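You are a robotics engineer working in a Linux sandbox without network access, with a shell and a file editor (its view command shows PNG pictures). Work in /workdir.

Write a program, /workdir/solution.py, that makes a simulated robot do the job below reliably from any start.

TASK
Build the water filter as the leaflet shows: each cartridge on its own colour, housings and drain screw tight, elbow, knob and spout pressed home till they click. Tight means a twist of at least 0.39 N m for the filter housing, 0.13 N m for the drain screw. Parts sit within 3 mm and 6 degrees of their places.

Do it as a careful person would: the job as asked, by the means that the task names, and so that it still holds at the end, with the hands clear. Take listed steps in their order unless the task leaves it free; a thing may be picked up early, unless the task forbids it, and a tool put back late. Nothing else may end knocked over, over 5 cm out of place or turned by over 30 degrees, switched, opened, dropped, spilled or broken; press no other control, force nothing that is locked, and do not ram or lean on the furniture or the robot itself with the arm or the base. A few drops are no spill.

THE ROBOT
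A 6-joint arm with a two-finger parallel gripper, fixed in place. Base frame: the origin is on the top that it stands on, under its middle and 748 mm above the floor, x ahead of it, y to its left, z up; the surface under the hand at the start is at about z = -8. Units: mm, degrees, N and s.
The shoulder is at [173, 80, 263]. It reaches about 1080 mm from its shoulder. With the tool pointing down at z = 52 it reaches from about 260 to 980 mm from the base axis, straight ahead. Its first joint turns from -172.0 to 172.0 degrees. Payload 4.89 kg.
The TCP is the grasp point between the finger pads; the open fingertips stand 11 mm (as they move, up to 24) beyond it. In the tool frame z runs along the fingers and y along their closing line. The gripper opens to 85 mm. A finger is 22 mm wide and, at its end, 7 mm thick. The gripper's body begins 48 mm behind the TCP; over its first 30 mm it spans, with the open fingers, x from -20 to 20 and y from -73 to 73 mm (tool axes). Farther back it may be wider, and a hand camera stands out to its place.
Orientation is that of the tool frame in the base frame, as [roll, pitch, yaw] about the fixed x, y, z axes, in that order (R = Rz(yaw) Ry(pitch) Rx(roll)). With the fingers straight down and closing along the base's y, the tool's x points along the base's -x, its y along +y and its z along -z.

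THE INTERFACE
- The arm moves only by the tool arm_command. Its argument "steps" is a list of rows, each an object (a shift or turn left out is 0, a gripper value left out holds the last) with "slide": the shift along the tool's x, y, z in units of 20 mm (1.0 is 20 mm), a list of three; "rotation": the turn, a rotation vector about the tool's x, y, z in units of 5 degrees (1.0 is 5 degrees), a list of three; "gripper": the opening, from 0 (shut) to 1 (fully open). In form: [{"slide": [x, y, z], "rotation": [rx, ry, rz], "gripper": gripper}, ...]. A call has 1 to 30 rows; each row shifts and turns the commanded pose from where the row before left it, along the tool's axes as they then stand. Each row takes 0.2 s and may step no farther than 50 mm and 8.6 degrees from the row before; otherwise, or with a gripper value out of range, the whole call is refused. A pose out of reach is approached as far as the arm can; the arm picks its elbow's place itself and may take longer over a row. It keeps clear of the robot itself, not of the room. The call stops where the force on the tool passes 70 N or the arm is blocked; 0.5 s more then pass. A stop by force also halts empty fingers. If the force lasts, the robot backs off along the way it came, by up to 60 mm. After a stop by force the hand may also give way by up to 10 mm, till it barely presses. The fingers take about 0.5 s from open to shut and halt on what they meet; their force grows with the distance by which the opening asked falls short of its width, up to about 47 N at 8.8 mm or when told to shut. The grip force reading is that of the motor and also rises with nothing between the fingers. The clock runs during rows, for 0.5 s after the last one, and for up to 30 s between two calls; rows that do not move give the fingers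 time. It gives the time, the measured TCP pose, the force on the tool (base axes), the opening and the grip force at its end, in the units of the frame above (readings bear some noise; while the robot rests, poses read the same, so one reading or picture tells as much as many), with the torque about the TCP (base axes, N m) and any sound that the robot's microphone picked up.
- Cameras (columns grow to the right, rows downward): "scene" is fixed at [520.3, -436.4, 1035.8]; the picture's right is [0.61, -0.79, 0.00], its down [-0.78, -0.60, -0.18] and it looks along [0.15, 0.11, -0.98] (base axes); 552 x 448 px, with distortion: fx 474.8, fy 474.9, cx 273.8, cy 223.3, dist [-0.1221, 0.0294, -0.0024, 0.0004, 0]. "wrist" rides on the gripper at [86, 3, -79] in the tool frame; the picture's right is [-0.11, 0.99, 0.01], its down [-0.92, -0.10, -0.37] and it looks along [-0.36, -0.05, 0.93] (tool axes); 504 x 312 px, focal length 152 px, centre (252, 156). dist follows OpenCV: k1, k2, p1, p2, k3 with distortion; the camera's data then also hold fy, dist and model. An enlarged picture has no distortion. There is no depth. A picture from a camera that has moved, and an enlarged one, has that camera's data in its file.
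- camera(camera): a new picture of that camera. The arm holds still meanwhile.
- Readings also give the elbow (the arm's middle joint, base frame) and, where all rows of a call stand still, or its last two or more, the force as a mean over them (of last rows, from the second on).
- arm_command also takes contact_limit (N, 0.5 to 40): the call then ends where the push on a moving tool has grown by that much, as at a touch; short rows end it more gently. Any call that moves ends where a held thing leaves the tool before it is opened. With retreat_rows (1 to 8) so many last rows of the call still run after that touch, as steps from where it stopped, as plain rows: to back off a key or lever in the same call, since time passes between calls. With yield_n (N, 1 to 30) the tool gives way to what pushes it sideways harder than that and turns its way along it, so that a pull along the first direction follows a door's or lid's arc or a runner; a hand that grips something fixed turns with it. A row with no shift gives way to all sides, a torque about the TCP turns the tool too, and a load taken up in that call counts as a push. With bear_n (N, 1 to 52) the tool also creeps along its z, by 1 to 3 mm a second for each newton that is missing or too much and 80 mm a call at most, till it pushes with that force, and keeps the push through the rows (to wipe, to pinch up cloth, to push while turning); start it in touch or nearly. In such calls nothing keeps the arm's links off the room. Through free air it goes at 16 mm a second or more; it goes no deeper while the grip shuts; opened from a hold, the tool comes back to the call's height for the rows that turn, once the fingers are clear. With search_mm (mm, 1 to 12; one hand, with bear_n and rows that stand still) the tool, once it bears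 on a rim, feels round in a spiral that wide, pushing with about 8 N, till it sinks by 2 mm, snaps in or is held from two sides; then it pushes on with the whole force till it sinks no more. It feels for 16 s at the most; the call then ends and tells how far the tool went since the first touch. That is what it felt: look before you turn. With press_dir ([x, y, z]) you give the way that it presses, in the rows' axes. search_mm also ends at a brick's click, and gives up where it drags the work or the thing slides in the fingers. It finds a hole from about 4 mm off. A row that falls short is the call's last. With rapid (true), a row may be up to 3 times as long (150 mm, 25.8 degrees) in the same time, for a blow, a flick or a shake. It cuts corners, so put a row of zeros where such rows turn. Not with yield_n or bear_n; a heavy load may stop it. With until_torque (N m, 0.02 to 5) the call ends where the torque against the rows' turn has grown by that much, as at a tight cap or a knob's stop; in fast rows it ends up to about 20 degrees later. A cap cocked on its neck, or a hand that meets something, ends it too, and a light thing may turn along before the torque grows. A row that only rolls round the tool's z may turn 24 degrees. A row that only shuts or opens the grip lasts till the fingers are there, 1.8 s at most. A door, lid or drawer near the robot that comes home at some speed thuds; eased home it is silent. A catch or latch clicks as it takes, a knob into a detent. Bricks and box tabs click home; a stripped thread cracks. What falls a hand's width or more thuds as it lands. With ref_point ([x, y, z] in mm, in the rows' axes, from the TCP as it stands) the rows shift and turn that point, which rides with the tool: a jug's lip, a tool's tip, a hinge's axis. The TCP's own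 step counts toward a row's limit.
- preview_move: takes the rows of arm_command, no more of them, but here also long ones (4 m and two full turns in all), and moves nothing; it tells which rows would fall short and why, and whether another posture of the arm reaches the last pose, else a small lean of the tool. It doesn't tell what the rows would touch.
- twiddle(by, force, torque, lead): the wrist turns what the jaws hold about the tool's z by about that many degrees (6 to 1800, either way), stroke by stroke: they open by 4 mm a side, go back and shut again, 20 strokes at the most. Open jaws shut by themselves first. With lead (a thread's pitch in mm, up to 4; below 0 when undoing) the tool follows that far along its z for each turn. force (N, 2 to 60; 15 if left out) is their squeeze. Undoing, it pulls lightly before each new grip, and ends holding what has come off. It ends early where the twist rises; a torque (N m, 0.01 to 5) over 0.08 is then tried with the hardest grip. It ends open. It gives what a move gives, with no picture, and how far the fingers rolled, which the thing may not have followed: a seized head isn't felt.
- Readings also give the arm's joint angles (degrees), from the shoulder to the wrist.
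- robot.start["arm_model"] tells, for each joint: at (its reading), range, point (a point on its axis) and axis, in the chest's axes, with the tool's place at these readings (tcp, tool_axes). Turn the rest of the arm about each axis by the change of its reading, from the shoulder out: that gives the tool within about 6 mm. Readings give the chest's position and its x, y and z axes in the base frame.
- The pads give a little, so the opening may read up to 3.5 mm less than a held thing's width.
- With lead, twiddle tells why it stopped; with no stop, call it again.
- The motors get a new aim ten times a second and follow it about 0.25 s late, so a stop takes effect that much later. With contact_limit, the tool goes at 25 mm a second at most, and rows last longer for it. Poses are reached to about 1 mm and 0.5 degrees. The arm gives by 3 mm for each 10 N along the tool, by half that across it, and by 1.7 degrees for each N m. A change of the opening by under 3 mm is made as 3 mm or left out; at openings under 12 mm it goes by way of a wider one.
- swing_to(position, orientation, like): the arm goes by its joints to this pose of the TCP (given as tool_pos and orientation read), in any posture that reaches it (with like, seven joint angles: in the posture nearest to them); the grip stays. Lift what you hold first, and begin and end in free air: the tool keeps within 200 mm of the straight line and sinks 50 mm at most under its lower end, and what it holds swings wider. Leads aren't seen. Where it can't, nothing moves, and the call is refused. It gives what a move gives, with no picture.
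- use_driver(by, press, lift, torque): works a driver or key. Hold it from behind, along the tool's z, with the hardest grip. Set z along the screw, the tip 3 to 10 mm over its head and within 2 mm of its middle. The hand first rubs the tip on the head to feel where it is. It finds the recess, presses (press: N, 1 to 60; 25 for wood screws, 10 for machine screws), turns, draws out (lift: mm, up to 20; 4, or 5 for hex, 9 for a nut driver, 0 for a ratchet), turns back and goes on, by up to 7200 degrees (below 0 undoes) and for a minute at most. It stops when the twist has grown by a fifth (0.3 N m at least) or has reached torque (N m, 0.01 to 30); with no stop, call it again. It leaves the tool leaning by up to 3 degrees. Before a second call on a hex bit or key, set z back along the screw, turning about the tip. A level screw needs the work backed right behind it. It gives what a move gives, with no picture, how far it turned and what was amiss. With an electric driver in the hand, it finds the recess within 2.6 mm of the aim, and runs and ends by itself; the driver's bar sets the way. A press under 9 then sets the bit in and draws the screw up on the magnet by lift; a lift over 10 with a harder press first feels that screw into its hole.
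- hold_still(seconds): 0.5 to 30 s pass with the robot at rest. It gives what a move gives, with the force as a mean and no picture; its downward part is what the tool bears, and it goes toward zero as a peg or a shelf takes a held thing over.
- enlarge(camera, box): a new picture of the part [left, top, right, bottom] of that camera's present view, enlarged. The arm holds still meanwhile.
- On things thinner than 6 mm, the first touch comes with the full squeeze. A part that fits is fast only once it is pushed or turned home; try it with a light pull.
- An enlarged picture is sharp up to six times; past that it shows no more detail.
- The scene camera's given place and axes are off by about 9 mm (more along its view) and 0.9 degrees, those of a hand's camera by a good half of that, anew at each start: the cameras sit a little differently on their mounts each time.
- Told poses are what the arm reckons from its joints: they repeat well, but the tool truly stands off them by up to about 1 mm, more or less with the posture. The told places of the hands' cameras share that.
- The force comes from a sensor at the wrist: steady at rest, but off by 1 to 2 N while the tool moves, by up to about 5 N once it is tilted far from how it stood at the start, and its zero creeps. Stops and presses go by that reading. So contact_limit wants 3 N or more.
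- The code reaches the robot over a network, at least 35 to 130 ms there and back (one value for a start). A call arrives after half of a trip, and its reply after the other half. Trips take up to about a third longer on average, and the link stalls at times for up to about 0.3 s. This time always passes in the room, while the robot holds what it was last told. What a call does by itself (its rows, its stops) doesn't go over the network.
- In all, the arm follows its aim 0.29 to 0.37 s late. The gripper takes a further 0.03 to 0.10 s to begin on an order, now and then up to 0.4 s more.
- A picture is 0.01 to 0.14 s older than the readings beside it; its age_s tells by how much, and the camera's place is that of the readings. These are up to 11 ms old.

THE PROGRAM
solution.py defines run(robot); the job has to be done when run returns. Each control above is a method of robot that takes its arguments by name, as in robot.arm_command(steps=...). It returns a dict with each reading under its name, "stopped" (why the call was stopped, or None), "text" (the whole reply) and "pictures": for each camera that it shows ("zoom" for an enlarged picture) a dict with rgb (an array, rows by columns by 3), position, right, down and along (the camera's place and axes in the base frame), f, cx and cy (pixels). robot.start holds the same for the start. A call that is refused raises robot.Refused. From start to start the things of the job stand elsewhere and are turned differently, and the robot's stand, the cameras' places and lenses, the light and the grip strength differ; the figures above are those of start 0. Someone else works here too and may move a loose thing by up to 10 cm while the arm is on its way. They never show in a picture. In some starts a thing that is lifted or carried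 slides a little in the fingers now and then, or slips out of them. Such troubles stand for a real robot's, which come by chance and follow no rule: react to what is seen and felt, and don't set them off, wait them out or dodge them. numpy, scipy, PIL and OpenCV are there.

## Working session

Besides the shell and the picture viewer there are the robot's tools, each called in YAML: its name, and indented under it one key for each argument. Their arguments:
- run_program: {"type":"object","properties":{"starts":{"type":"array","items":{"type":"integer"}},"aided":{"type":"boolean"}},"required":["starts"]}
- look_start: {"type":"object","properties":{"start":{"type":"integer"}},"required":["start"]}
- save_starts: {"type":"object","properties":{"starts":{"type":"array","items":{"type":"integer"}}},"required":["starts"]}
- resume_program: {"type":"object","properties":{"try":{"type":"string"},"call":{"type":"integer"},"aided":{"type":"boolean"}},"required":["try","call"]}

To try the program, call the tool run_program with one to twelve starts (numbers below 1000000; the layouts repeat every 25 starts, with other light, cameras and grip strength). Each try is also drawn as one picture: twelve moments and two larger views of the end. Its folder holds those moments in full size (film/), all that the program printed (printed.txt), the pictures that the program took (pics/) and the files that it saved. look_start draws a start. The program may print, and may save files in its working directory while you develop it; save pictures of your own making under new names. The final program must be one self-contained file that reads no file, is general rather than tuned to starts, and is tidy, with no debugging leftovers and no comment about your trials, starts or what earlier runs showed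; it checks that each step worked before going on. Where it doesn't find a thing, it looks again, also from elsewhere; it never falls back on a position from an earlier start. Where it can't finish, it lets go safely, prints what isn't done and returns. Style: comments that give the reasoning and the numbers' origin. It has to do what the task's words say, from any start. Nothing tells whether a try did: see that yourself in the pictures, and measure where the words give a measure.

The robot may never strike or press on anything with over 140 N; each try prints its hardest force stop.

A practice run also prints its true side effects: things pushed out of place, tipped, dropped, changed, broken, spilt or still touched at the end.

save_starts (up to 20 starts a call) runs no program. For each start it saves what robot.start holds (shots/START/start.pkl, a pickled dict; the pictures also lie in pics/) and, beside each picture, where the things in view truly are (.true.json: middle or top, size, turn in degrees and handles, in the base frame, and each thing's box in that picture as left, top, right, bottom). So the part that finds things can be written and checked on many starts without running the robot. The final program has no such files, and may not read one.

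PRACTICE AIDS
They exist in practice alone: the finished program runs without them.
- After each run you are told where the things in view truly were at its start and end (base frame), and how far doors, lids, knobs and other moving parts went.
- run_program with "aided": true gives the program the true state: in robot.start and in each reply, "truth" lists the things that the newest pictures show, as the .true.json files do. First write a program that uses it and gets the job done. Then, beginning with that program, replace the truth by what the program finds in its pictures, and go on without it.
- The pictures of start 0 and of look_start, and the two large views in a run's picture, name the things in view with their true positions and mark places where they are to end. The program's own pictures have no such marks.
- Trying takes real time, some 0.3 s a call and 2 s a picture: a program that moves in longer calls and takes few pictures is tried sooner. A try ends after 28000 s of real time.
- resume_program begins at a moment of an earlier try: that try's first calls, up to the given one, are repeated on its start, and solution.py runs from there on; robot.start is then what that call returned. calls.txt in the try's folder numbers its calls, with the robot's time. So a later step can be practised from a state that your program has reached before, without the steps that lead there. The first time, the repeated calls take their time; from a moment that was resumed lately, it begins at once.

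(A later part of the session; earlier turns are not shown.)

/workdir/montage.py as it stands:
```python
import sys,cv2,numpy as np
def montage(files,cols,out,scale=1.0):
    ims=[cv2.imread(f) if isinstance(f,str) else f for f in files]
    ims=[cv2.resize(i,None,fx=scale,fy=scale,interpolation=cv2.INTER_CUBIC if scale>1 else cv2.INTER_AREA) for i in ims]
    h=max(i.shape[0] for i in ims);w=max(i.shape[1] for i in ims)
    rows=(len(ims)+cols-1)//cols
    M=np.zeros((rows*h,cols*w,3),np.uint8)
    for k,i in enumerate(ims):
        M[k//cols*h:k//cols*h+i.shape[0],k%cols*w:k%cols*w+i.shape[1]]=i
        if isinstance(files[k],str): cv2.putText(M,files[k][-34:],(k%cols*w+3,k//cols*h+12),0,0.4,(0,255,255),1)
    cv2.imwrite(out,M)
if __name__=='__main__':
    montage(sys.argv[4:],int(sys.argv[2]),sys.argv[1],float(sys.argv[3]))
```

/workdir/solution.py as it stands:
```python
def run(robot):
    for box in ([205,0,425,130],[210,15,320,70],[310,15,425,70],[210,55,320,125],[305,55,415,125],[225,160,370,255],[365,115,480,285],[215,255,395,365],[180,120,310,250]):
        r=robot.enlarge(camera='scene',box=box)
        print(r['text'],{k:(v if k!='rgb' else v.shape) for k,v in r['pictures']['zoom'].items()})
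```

View /workdir/tmp/m1.png

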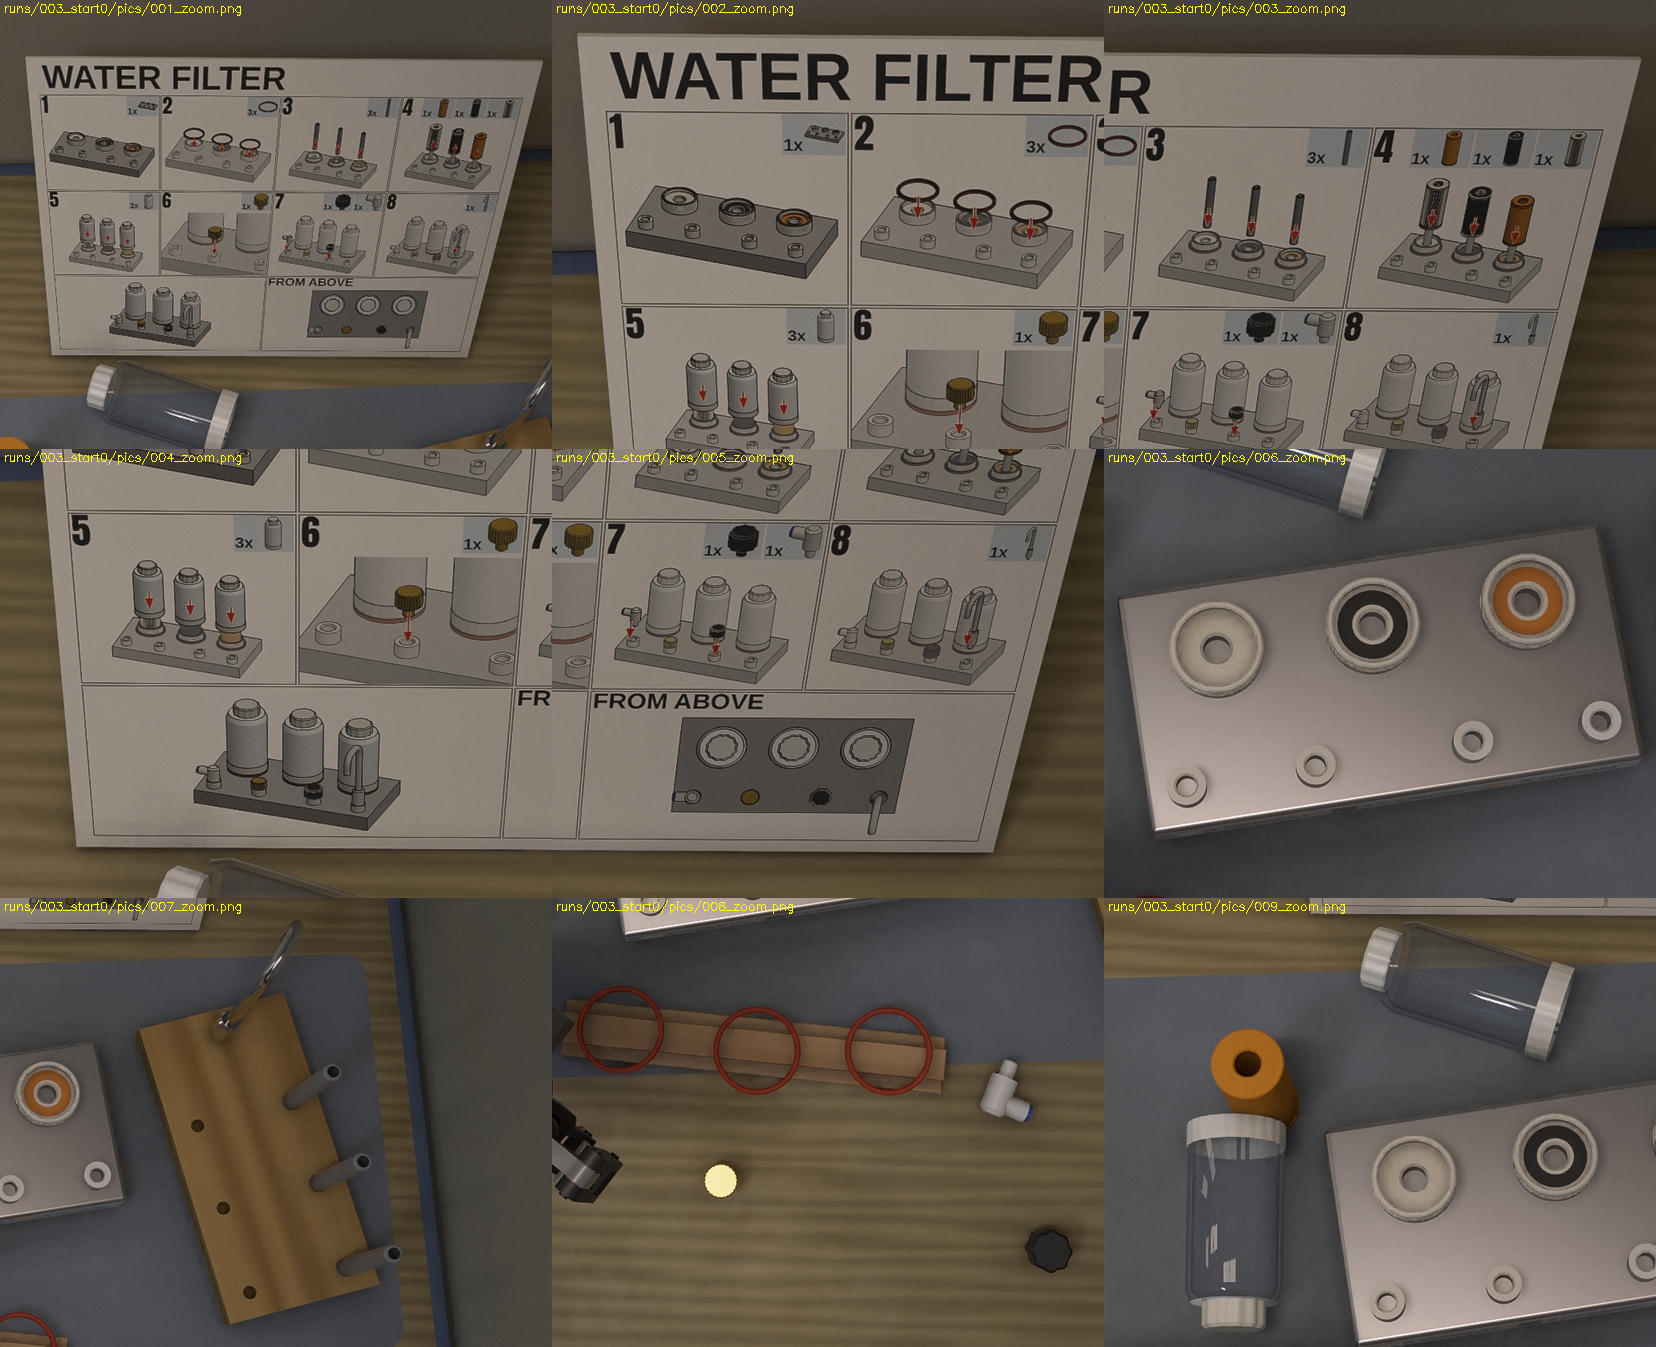

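View /workdir/runs/003_start0/film.png

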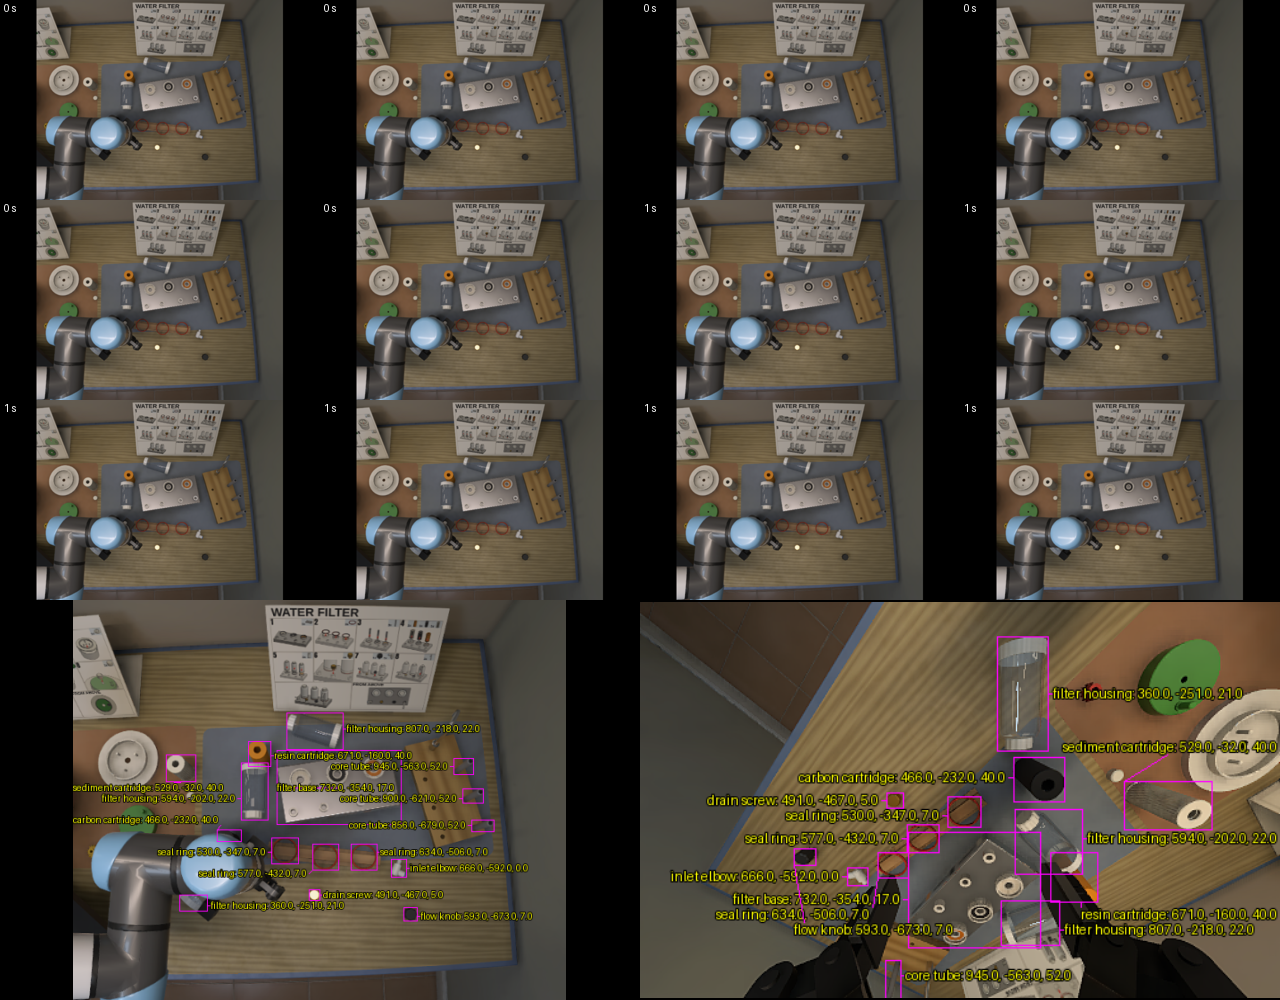

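```bash
cd /workdir && python3 - <<'E'
import json,pickle,collections,numpy as np
for s in list(range(28))+[50,75]:
    t=json.load(open(f'shots/{s}/pics/000_scene.true.json'))['things']
    t2=json.load(open(f'shots/{s}/pics/000_wrist.true.json'))['things']
    print(s,[(x['centre'],x['yaw'],x['tilt']) for x in t if 'housing' in x['name']], [ (x['centre'][:2],x['tilt']) for x in t if 'tube' in x['name']],[x for x in t+t2 if 'spout' in x['name']])
print(set(k for x in t for k in x))
E
python3 -c "import mujoco" ; pip list 2>/dev/null | head -60; free -g; which gcc g++ cc
```

```text
0 [([594.0, -202.0, 22.0], -141.0, 90), ([360.0, -251.0, 21.0], -91.0, 90), ([807.0, -218.0, 22.0], 110.0, 90)] [([856.0, -679.0], 0), ([900.0, -621.0], 0), ([945.0, -563.0], 0)] []
1 [([352.0, -96.0, 30.0], -23.0, 90), ([400.0, -209.0, 30.0], -136.0, 90), ([505.0, -107.0, 30.0], 121.0, 90)] [([828.0, -532.0], 0), ([877.0, -476.0], 0), ([927.0, -420.0], 0)] []
2 [([411.0, -157.0, 23.0], -81.0, 90), ([659.0, -138.0, 23.0], 127.0, 90), ([602.0, -4.0, 23.0], 18.0, 90)] [([802.0, -713.0], 0), ([847.0, -655.0], 0), ([893.0, -597.0], 0)] []
3 [([333.0, -313.0, 27.0], -4.0, 90), ([418.0, -120.0, 27.0], -51.0, 90), ([453.0, 90.0, 27.0], -30.0, 90)] [([687.0, -531.0], 0), ([750.0, -491.0], 0), ([813.0, -452.0], 0)] []
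4 [([271.0, -147.0, 22.0], -32.0, 90), ([338.0, -397.0, 22.0], 145.0, 90), ([513.0, 39.0, 22.0], -10.0, 90)] [([749.0, -581.0], 0), ([802.0, -530.0], 0), ([854.0, -480.0], 0)] []
5 [([495.0, -13.0, 25.0], -128.0, 90), ([430.0, 122.0, 25.0], 105.0, 90), ([348.0, -251.0, 25.0], -132.0, 90)] [([825.0, -446.0], 0), ([869.0, -394.0], 0), ([912.0, -341.0], 0)] []
6 [([380.0, -102.0, 23.0], -66.0, 90), ([501.0, -65.0, 23.0], 50.0, 90), ([737.0, -48.0, 23.0], 128.0, 90)] [([868.0, -564.0], 0), ([909.0, -503.0], 0), ([949.0, -442.0], 0)] []
7 [([266.0, -62.0, 22.0], -131.0, 90), ([464.0, -36.0, 23.0], -81.0, 90), ([538.0, 207.0, 23.0], 54.0, 90)] [([801.0, -383.0], 0), ([849.0, -329.0], 0), ([897.0, -274.0], 0)] []
8 [([414.0, -36.0, 25.0], -111.0, 90), ([342.0, 16.0, 25.0], 43.0, 90), ([518.0, 48.0, 25.0], -83.0, 90)] [([847.0, -412.0], 0), ([890.0, -363.0], 0), ([933.0, -314.0], 0)] []
9 [([365.0, -195.0, 18.0], 163.0, 90), ([380.0, -26.0, 18.0], -81.0, 90), ([495.0, 70.0, 18.0], 141.0, 90)] [([752.0, -521.0], 0), ([803.0, -477.0], 0), ([854.0, -434.0], 0)] []
10 [([328.0, -27.0, 25.0], -115.0, 90), ([402.0, 134.0, 25.0], 136.0, 90), ([560.0, 181.0, 24.0], 137.0, 90)] [([815.0, -377.0], 0), ([867.0, -338.0], 0), ([918.0, -298.0], 0)] []
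11 [([639.0, -26.0, 25.0], -153.0, 90), ([364.0, -212.0, 24.0], -173.0, 90), ([470.0, 66.0, 25.0], -34.0, 90)] [([888.0, -490.0], 0), ([942.0, -438.0], 0), ([997.0, -386.0], 0)] []
12 [([330.0, -339.0, 17.0], 88.0, 90), ([420.0, -48.0, 18.0], 135.0, 90), ([531.0, 91.0, 18.0], -154.0, 90)] [([814.0, -448.0], 0), ([862.0, -404.0], 0), ([910.0, -359.0], 0)] []
13 [([430.0, 132.0, 20.0], 119.0, 90), ([494.0, 28.0, 20.0], -164.0, 90), ([431.0, -63.0, 20.0], -33.0, 90)] [([820.0, -383.0], 0), ([857.0, -323.0], 0), ([893.0, -262.0], 0)] []
14 [([331.0, -204.0, 22.0], -143.0, 90), ([396.0, -82.0, 23.0], 93.0, 90), ([531.0, 39.0, 23.0], 55.0, 90)] [([857.0, -510.0], 0), ([918.0, -470.0], 0), ([980.0, -430.0], 0)] []
15 [([470.0, -123.0, 21.0], 179.0, 90), ([293.0, -213.0, 21.0], -102.0, 90), ([499.0, -10.0, 21.0], 153.0, 90)] [([710.0, -586.0], 0), ([766.0, -539.0], 0), ([822.0, -493.0], 0)] []
16 [([485.0, -449.0, 29.0], 69.0, 90), ([511.0, -110.0, 30.0], 19.0, 90), ([615.0, 40.0, 30.0], 42.0, 90)] [([760.0, -579.0], 0), ([816.0, -531.0], 0), ([872.0, -483.0], 0)] []
17 [([386.0, -191.0, 51.0], 122.0, 0), ([264.0, -342.0, 20.0], 87.0, 90), ([466.0, 67.0, 20.0], -67.0, 90)] [([626.0, -621.0], 0), ([680.0, -586.0], 0), ([735.0, -551.0], 0)] []
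18 [([367.0, -233.0, 26.0], -56.0, 90), ([461.0, 55.0, 26.0], -37.0, 90), ([344.0, 206.0, 26.0], -28.0, 90)] [([700.0, -446.0], 0), ([750.0, -400.0], 0), ([800.0, -353.0], 0)] []
19 [([360.0, -149.0, 19.0], 147.0, 90), ([215.0, -154.0, 19.0], -136.0, 90), ([479.0, -59.0, 19.0], 3.0, 90)] [([777.0, -516.0], 0), ([804.0, -454.0], 0), ([830.0, -393.0], 0)] []
20 [([525.0, 184.0, 25.0], 53.0, 90), ([415.0, -13.0, 25.0], -130.0, 90), ([315.0, -118.0, 25.0], -58.0, 90)] [([797.0, -455.0], 0), ([851.0, -416.0], 0), ([904.0, -376.0], 0)] []
21 [([394.0, -78.0, 19.0], 159.0, 90), ([598.0, 116.0, 19.0], -13.0, 90), ([285.0, -225.0, 18.0], 50.0, 90)] [([760.0, -546.0], 0), ([811.0, -501.0], 0), ([862.0, -456.0], 0)] []
22 [([389.0, -221.0, 25.0], 29.0, 90), ([542.0, -9.0, 25.0], -121.0, 90), ([748.0, -55.0, 25.0], 146.0, 90)] [([832.0, -470.0], 0), ([892.0, -430.0], 0), ([953.0, -391.0], 0)] []
23 [([577.0, 9.0, 25.0], -151.0, 90), ([417.0, -10.0, 25.0], 137.0, 90), ([376.0, -136.0, 25.0], -131.0, 90)] [([806.0, -440.0], 0), ([853.0, -384.0], 0), ([900.0, -328.0], 0)] []
24 [([308.0, -299.0, 27.0], -171.0, 90), ([414.0, -158.0, 27.0], -30.0, 90), ([568.0, -137.0, 27.0], 24.0, 90)] [([797.0, -616.0], 0), ([844.0, -561.0], 0), ([890.0, -506.0], 0)] []
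25 [([594.0, -202.0, 22.0], -141.0, 90), ([360.0, -251.0, 21.0], -91.0, 90), ([807.0, -218.0, 22.0], 110.0, 90)] [([856.0, -679.0], 0), ([900.0, -621.0], 0), ([945.0, -563.0], 0)] []
26 [([352.0, -96.0, 30.0], -23.0, 90), ([400.0, -209.0, 30.0], -136.0, 90), ([505.0, -107.0, 30.0], 121.0, 90)] [([828.0, -532.0], 0), ([877.0, -476.0], 0), ([927.0, -420.0], 0)] []
27 [([411.0, -157.0, 23.0], -81.0, 90), ([659.0, -138.0, 23.0], 127.0, 90), ([602.0, -5.0, 23.0], 18.0, 90)] [([801.0, -714.0], 0), ([847.0, -656.0], 0), ([893.0, -598.0], 0)] []
50 [([594.0, -202.0, 22.0], -141.0, 90), ([360.0, -251.0, 21.0], -91.0, 90), ([807.0, -218.0, 22.0], 110.0, 90)] [([856.0, -679.0], 0), ([900.0, -621.0], 0), ([945.0, -563.0], 0)] []
75 [([594.0, -202.0, 22.0], -141.0, 90), ([360.0, -251.0, 21.0], -91.0, 90), ([807.0, -218.0, 22.0], 110.0, 90)] [([856.0, -679.0], 0), ([900.0, -621.0], 0), ([945.0, -563.0], 0)] [{'name': 'filter spout', 'centre': [984.0, -475.0, 72.0], 'size': [18.0, 66.0, 150.0], 'yaw': 98.0, 'tilt': 4, 'foot_top_z': [-5.0, 149.0]}, {'name': 'filter spout', 'centre': [984.0, -475.0, 72.0], 'size': [18.0, 66.0, 150.0], 'yaw': 98.0, 'tilt': 4, 'foot_top_z': [-5.0, 149.0], 'box': [0, 266, 47, 312]}]
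{'size', 'box', 'centre', 'yaw', 'foot_top_z', 'name', 'tilt'}
               total        used        free      shared  buff/cache   available
Mem:               3           0           3           0           0           3
Swap:              0           0           0which: no gcc in (/usr/local/sbin:/usr/local/bin:/usr/sbin:/usr/bin:/sbin:/bin)
which: no g++ in (/usr/local/sbin:/usr/local/bin:/usr/sbin:/usr/bin:/sbin:/bin)
which: no cc in (/usr/local/sbin:/usr/local/bin:/usr/sbin:/usr/bin:/sbin:/bin)
```

```bash
cd /workdir && mkdir -p exp && cat > exp/lib0.py <<'E'
import numpy as np, cv2, time, pickle
from scipy.spatial.transform import Rotation as Rot
np.set_printoptions(precision=2,suppress=True,linewidth=200)
def unit(v):
    v=np.asarray(v,float); return v/np.linalg.norm(v)
def rot(axis,deg): return Rot.from_rotvec(unit(axis)*np.radians(deg)).as_matrix()
def head(deg): return np.array([np.cos(np.radians(deg)),np.sin(np.radians(deg)),0.])
UP=np.array([0,0,1.])
def tool(az,tilt=0):
    # az: heading of the tool's x (camera side); tilt>0: fingers point toward az (camera on top)
    x=head(az); z=-UP; y=np.cross(z,x)
    R=np.column_stack([x,y,z])
    return R@rot([0,1,0],tilt)
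class Arm:
    def __init__(s,robot):
        s.r=robot; s.truth={}; s.take(robot.start)
    def take(s,r):
        s.last=r
        if 'tool_pos' in r:
            s.p=np.array(r['tool_pos'],float); s.R=Rot.from_euler('xyz',r['orientation'],degrees=True).as_matrix()
            s.q=np.array(r['joint angles']); s.F=np.array(r['contact_force']); s.w=r['grip_width']
        if r.get('truth'): s.truth=r['truth']
        return r
    def rows(s,p,R,step=45,turn=8):
        p=np.asarray(p,float)
        rv=Rot.from_matrix(s.R.T@R).as_rotvec()
        n=int(max(1,np.ceil(np.linalg.norm(p-s.p)/step),np.ceil(np.degrees(np.linalg.norm(rv))/turn)))
        out=[]
        for k in range(n):
            Rk=s.R@Rot.from_rotvec(rv*k/n).as_matrix()
            out.append({'slide':list(map(float,Rk.T@(p-s.p)/n/20)),'rotation':list(map(float,np.degrees(rv)/n/5))})
        return out
    def cmd(s,rows,**kw):
        for i in range(0,len(rows),30):
            r=s.take(s.r.arm_command(steps=rows[i:i+30],**kw))
            if r['stopped']: break
        return r
    def move(s,p,R=None,step=45,turn=8,grip=None,**kw):
        R=s.R if R is None else R
        rows=s.rows(p,R,step,turn)
        if grip is not None: rows[0]['gripper']=grip/85
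        r=s.cmd(rows,**kw)
        print('move',np.asarray(p),'err',s.p-p,np.degrees(Rot.from_matrix(R.T@s.R).as_rotvec()),'F',s.F,'w',s.w,r['stopped'] or '',r.get('sound') or '')
        return r
    def grip(s,w):
        r=s.cmd([{'gripper':float(np.clip(w/85,0,1))}])
        print('grip',w,'->',s.w,r['grasp_force'],s.F)
        return r
    def swing(s,p,R,like=None):
        kw={} if like is None else {'like':like}
        return s.take(s.r.swing_to(position=list(map(float,p)),orientation=list(map(float,Rot.from_matrix(R).as_euler('xyz',degrees=True))),**kw))
    def mount(s):
        w=s.r.camera(camera='wrist')['pictures']['wrist']
        s.cR=s.R.T@np.column_stack([w['right'],w['down'],w['along']]); s.cp=s.R.T@(w['position']-s.p); s.f=w['f']
    def zoom(s,P,z):
        c=(s.R@s.cR).T@(np.asarray(P,float)-s.p-s.R@s.cp)
        u=252+s.f*c[0]/c[2]; v=156+s.f*c[1]/c[2]
        w,h=252/z,156/z
        u=np.clip(u,w,504-w); v=np.clip(v,h,312-h)
        r=s.take(s.r.enlarge(camera='wrist',box=[float(u-w),float(v-h),float(u+w),float(v+h)]))
        return r['pictures']['zoom']
    def szoom(s,P,z):
        if not hasattr(s,'sc'): s.sc=s.r.camera(camera='scene')['pictures']['scene']
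        w=s.sc; c=np.column_stack([w['right'],w['down'],w['along']]).T@(np.asarray(P,float)-w['position'])
        x,y=c[:2]/c[2]; r2=x*x+y*y; d=w.get('dist',[0,0]); k=1+d[0]*r2+d[1]*r2*r2
        H,W=w['rgb'].shape[:2]
        u=w['cx']+w['f']*x*k; v=w['cy']+w['f']*y*k; a,b=W/2/z,H/2/z
        u=np.clip(u,a,W-a); v=np.clip(v,b,H-b)
        return s.take(s.r.enlarge(camera='scene',box=[float(u-a),float(v-b),float(u+a),float(v+b)]))
    def view(s,P,off,R,z):
        s.move(np.asarray(P,float)+off-R@s.cp,R); return s.zoom(P,z)
E
cat > exp/e1.py <<'E'
def run(robot):
    a=Arm(robot); a.mount()
    print(robot.start['truth'] if 'truth' in robot.start else None)
    R=tool(150)
    t=time.time()
    r=a.move([550,-340,250],R); print(r['text'],r.keys(),list(r['pictures']),time.time()-t)
    t=time.time()
    a.view([732,-354,30],[0,0,330],R,1.8); print(time.time()-t, a.last.keys(), a.last['text'])
    a.view([732,-354,30],[-120,60,260],R,2)
    a.zoom([745,-335,35],6)
    a.zoom([670,-360,30],6)
    a.view([666,-592,0],[0,0,200],R,5)
    a.view([666,-592,0],[-120,0,150],R,5)
    a.zoom([593,-673,7],5)
    a.view([491,-467,5],[-130,0,130],R,4)
    a.zoom([577,-432,7],3)
    a.move(a.p+[0,0,150])
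    a.view([594,-202,22],[0,0,300],R,3)
    a.zoom([671,-160,60],4)
    a.zoom([529,-32,60],3)
    a.view([850,-520,22],[-100,50,320],R,1.8)
    a.zoom([984,-475,72],2.5)
    a.szoom(a.p+[0,0,60],3)
    print(a.truth)
E
cat exp/lib0.py exp/e1.py > solution.py
```

```text
(no output)
```

run_program:
  starts: [0]
  aided: true

```text
start 0: the program ran to its end; ended at 19 s after 26 calls; force stops 0; side effects: none; picture: runs/004_start0/film.png
truly, at the start (base frame, mm): filter base middle [732.0, -354.0, 17.0], turned -43.0 degrees; seal ring middle [530.0, -347.0, 7.0], turned 141.0 degrees; core tube middle [856.0, -679.0, 52.0], turned -34.0 degrees; sediment cartridge middle [529.0, -32.0, 40.0], turned -97.0 degrees; seal ring middle [577.0, -432.0, 7.0], turned 115.0 degrees; core tube middle [900.0, -621.0, 52.0], turned 95.0 degrees; carbon cartridge middle [466.0, -232.0, 40.0], turned 50.0 degrees; seal ring middle [634.0, -506.0, 7.0], turned 124.0 degrees; core tube middle [945.0, -563.0, 52.0], turned -8.0 degrees; resin cartridge middle [671.0, -160.0, 40.0], turned -80.0 degrees; filter housing middle [594.0, -202.0, 22.0], turned -141.0 degrees; filter housing middle [360.0, -251.0, 21.0], turned -91.0 degrees; filter housing middle [807.0, -218.0, 22.0], turned 110.0 degrees; inlet elbow middle [666.0, -592.0, 0.0], turned 105.0 degrees; drain screw middle [491.0, -467.0, 5.0], turned -41.0 degrees; flow knob middle [593.0, -673.0, 7.0], turned 101.0 degrees
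truly, at the end (base frame, mm): filter base middle [732.0, -354.0, 17.0], turned -43.0 degrees; core tube middle [856.0, -679.0, 52.0], turned -34.0 degrees; sediment cartridge middle [529.0, -32.0, 40.0], turned -97.0 degrees; seal ring middle [577.0, -432.0, 7.0], turned 115.0 degrees; core tube middle [900.0, -621.0, 52.0], turned 95.0 degrees; carbon cartridge middle [466.0, -232.0, 40.0], turned 50.0 degrees; seal ring middle [634.0, -506.0, 7.0], turned 124.0 degrees; core tube middle [945.0, -563.0, 52.0], turned -8.0 degrees; resin cartridge middle [671.0, -160.0, 40.0], turned -80.0 degrees; filter housing middle [594.0, -202.0, 22.0], turned -141.0 degrees; filter housing middle [807.0, -218.0, 22.0], turned 110.0 degrees; inlet elbow middle [666.0, -592.0, 0.0], turned 105.0 degrees; drain screw middle [491.0, -467.0, 5.0], turned -41.0 degrees; flow knob middle [593.0, -673.0, 7.0], turned 101.0 degrees; filter spout middle [984.0, -475.0, 72.0], turned 98.0 degrees; filter parts block middle [889.0, -566.0, 1.0], turned -37.0 degrees
 [ 0.4 -0.3  0.2] [0.  0.1 0. ] F [ 0.  -0.1 -0.6] w 85.2  
move [ 665.87 -246.72  243.1 ] err [ 0.73 -0.68 -0.7 ] [ 0.2 -0.  -0.1] F [-0.5 -0.2  0.1] w 85.2  
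move [ 821.87 -514.72  263.1 ] err [-16.77  25.22  -3.  ] [-0.  -0.1 -0.1] F [ 0.2  0.2 -0.1] w 85.2  
[{'name': 'filter base', 'centre': [732.0, -354.0, 17.0], 'size': [283.0, 141.0, 50.0], 'yaw': -43.0, 'tilt': 0, 'foot_top_z': [-8.0, 42.0]}, {'name': 'seal ring', 'centre': [530.0, -347.0, 7.0], 'size': [61.0, 61.0, 5.0], 'yaw': 141.0, 'tilt': 0, 'foot_top_z': [4.0, 10.0]}, {'name': 'core tube', 'centre': [856.0, -679.0, 52.0], 'size': [14.0, 14.0, 112.0], 'yaw': -34.0, 'tilt': 0, 'foot_top_z': [-4.0, 108.0]}, {'name': 'sediment cartridge', 'centre': [529.0, -32.0, 40.0], 'size': [42.0, 42.0, 96.0], 'yaw': -97.0, 'tilt': 0, 'foot_top_z': [-8.0, 88.0]}, {'name': 'seal ring', 'centre': [577.0, -432.0, 7.0], 'size': [61.0, 61.0, 5.0], 'yaw': 115.0, 'tilt': 0, 'foot_top_z': [4.0, 10.0]}, {'name': 'core tube', 'centre': [900.0, -621.0, 52.0], 'size': [14.0, 14.0, 112.0], 'yaw': 95.0, 'tilt': 0, 'foot_top_z': [-4.0, 108.0]}, {'name': 'carbon cartridge', 'centre': [466.0, -232.0, 40.0], 'size': [42.0, 42.0, 96.0], 'yaw': 50.0, 'tilt': 0, 'foot_top_z': [-8.0, 88.0]}, {'name': 'seal ring', 'centre': [634.0, -506.0, 7.0], 'size': [61.0, 61.0, 5.0], 'yaw': 124.0, 'tilt': 0, 'foot_top_z': [4.0, 10.0]}, {'name': 'core tube', 'centre': [945.0, -563.0, 52.0], 'size': [14.0, 14.0, 112.0], 'yaw': -8.0, 'tilt': 0, 'foot_top_z': [-4.0, 108.0]}, {'name': 'resin cartridge', 'centre': [671.0, -160.0, 40.0], 'size': [42.0, 42.0, 96.0], 'yaw': -80.0, 'tilt': 0, 'foot_top_z': [-8.0, 88.0]}, {'name': 'filter housing', 'centre': [594.0, -202.0, 22.0], 'size': [60.0, 60.0, 130.0], 'yaw': -141.0, 'tilt': 90, 'foot_top_z': [-8.0, 51.0]}, {'name': 'filter housing', 'centre': [360.0, -251.0, 21.0], 'size': [60.0, 60.0, 130.0], 'yaw': -91.0, 'tilt': 90, 'foot_top_z': [-9.0, 52.0]}, {'name': 'filter housing',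 'centre': [807.0, -218.0, 22.0], 'size': [60.0, 60.0, 130.0], 'yaw': 110.0, 'tilt': 90, 'foot_top_z': [-8.0, 51.0]}, {'name': 'inlet elbow', 'centre': [666.0, -592.0, 0.0], 'size': [34.0, 18.0, 40.0], 'yaw': 105.0, 'tilt': 90, 'foot_top_z': [-11.0, 11.0]}, {'name': 'drain screw', 'centre': [491.0, -467.0, 5.0], 'size': [23.0, 23.0, 27.0], 'yaw': -41.0, 'tilt': 0, 'foot_top_z': [-8.0, 19.0]}, {'name': 'flow knob', 'centre': [593.0, -673.0, 7.0], 'size': [28.0, 28.0, 31.0], 'yaw': 101.0, 'tilt': 0, 'foot_top_z': [-8.0, 23.0]}]
```

```bash
cd /workdir && grep -v "^\[{'name" runs/004_start0/printed.txt | cut -c1-500;  python3 montage.py tmp/m1.png 4 1 runs/004_start0/pics/*zoom*.png; ls runs/004_start0/pics | wc -l
```

```text
move [ 550 -340  250] err [ 0.2 -0.3 -0.6] [0.1 0.1 0.1] F [-0.6 -0.4  0.1] w 85.2  
time: 1.7
tool_pos: [550.2, -340.3, 249.4]
orientation: [-179.9, -0.1, 149.9]
contact_force: [-0.6, -0.4, 0.1]
wrist_torque: [0.05, -0.08, 0.0]
grip_width: 85.2
grasp_force: 0.1
joint angles: [-47.7, 18.0, 0.0, 98.6, 116.6, 90.1, -17.6]
elbow: [154.1, -92.9, 667.0]
joints allow a turn about the tool's z of: [190.0, -150.0]
chest position: [-0.0, 0.1, 263.1]
chest axes: [[1.0, 0.0, 0.0], [0.0, 1.0, 0.0], [0.0, 0.0, 1.0]] dict_keys(['stopped', 'text', 'time', 'tool_pos', 'orientation', 'contact_force', 'wrist_torque', 'grip_width', 'grasp_force', 'joint angles', 'elbow', "joints allow a turn about the tool's z of", 'chest position', 'chest axes', 'truth', 'pictures']) [] 0.648414134979248
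move [ 803.87 -398.72  281.1 ] err [0.73 0.72 0.7 ] [-0.  -0.1  0. ] F [0.1 0.  0. ] w 85.2  
1.1173815727233887 dict_keys(['stopped', 'text', '1.80 times; it has an f, cx and cy of its own', 'truth', 'pictures']) 1.80 times; it has an f, cx and cy of its own
move [ 683.87 -338.72  211.1 ] err [-1.17 -0.38  0.3 ] [-0.  -0.3  0. ] F [ 0.2 -0.3 -0.5] w 85.2  
move [ 737.87 -636.72  121.1 ] err [-3.27 11.22  0.7 ] [-0.1  0.  -0.1] F [-0.3  0.7  0.7] w 85.2  
move [ 617.87 -636.72   71.1 ] err [ 0.33 -0.58  0.4 ] [-0.1  0.  -0.1] F [ 0.  -0.1 -0.1] w 85.2  
move [ 432.87 -511.72   56.1 ] err [ 0.03  1.12 -0.7 ] [-0.  -0.1 -0.1] F [ 0.2 -0.1  0.3] w 85.2  
move [ 432.9 -510.6  205.4] err [ 0.4 -0.3  0.2] [0.  0.1 0. ] F [ 0.  -0.1 -0.6] w 85.2  
move [ 665.87 -246.72  243.1 ] err [ 0.73 -0.68 -0.7 ] [ 0.2 -0.  -0.1] F [-0.5 -0.2  0.1] w 85.2  
move [ 821.87 -514.72  263.1 ] err [-16.77  25.22  -3.  ] [-0.  -0.1 -0.1] F [ 0.2  0.2 -0.1] w 85.2  
38
```

View /workdir/tmp/m1.png

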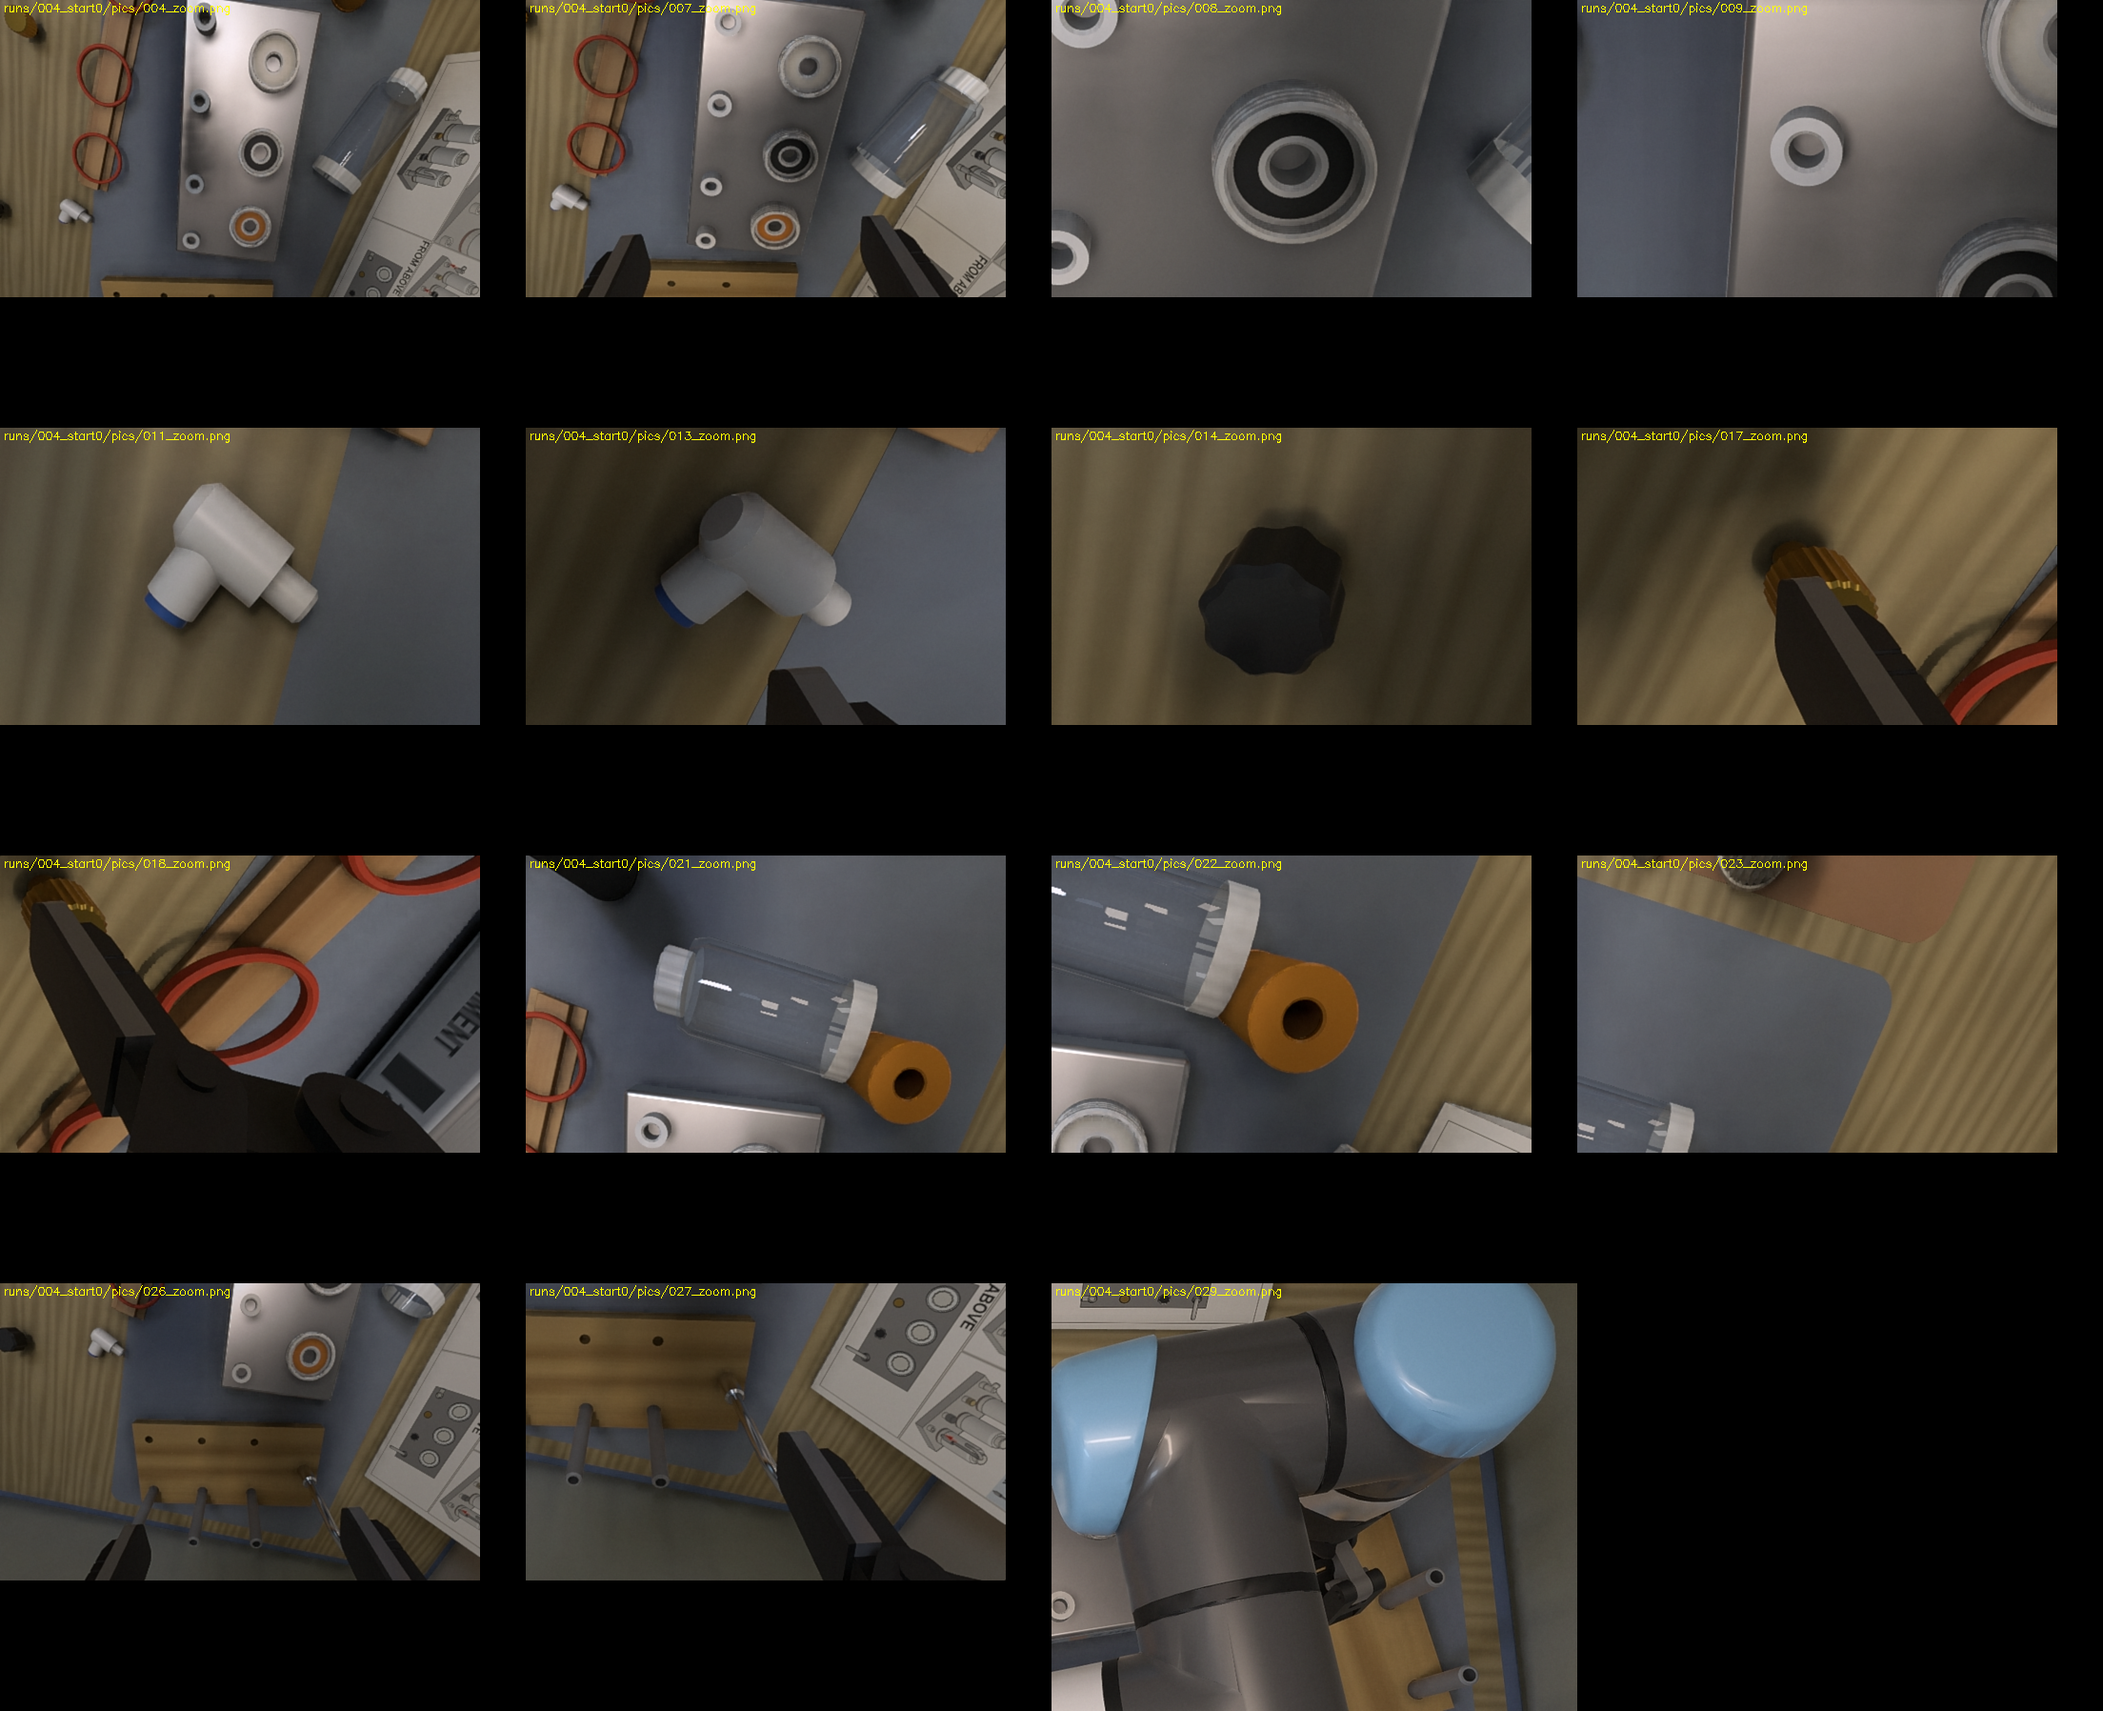

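```bash
cd /workdir && cat >> exp/lib0.py <<'E'
    def look(s,P,az,tilt,dist,z,up=0):
        # tool orientation (az,tilt); camera placed so that P lies on its axis
        R=tool(az,tilt); d=R@s.cR@unit([0,-up,1])
        s.move(np.asarray(P,float)-dist*d-R@s.cp,R); return s.zoom(P,z)
E
cat > exp/e2.py <<'E'
def run(robot):
    a=Arm(robot); a.mount(); print(a.cp,a.cR)
    shots=[]
    def keep(pic,tag): shots.append(dict(pic,tag=tag,p=a.p.copy(),R=a.R.copy(),q=a.q.copy()))
    R=tool(150); P=np.array([550,-340,250.])
    for i in range(5): a.move(P,R)
    for i in range(3):
        r=a.cmd([{}]); print('zero',a.p-P)
    a.take(robot.hold_still(seconds=1)); print(a.p-P)
    for i in range(4): a.move(P+[0.3*i,0,0],R)
    B=np.array([732,-354,35.]); X=head(-43); Y=head(47)
    for az,tilt,dist in ((150,0,300),(90,0,280),(30,0,300),(0,20,300),(60,25,280),(150,-25,280),(210,0,280),(270,0,300),(300,25,280),(240,-15,300),(150,20,330)):
        keep(a.look(B,az,tilt,dist,1.8),'base')
        keep(a.zoom(B-75*X,3.2),'base'); keep(a.zoom(B+75*X,3.2),'base')
    a.move([600,-400,250],tool(227))
    keep(a.look(B+25*Y,227,-30,260,6),'boss')
    keep(a.zoom(B-45*Y-45*X,6),'port'); keep(a.zoom(B,2),'side')
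    a.move(a.p+[0,0,150])
    for name,P,z in (('ring',[577,-432,7],4),('screw',[491,-467,8],6),('knob',[593,-673,7],6),('elbow',[666,-592,0],6)):
        for az,tilt in ((140,5),(200,-25),(80,-20)):
            keep(a.look(P,az,tilt,250,z,0.15),name)
    a.move(a.p+[0,0,150])
    for name,P,z in (('housing',[594,-202,22],3),('housing2',[360,-251,22],3),('white',[529,-32,50],3.5),('black',[466,-232,50],3.5)):
        for az,tilt in ((150,14),(220,-15),(90,-15)):
            keep(a.look(P,az,tilt,300,z,0.15),name)
    a.move([650,-400,300],tool(150))
    for az,tilt in ((150,-10),(100,-15),(190,-20),(150,-35)):
        keep(a.look([889,-566,40],az,tilt,330,1.6,0.15),'rack')
        keep(a.zoom([975,-475,75],3),'spout'); keep(a.zoom([900,-621,60],3),'tube')
    pickle.dump(shots,open('shots.pkl','wb'))
E
cat exp/lib0.py exp/e2.py > solution.py
```

```text
(no output)
```

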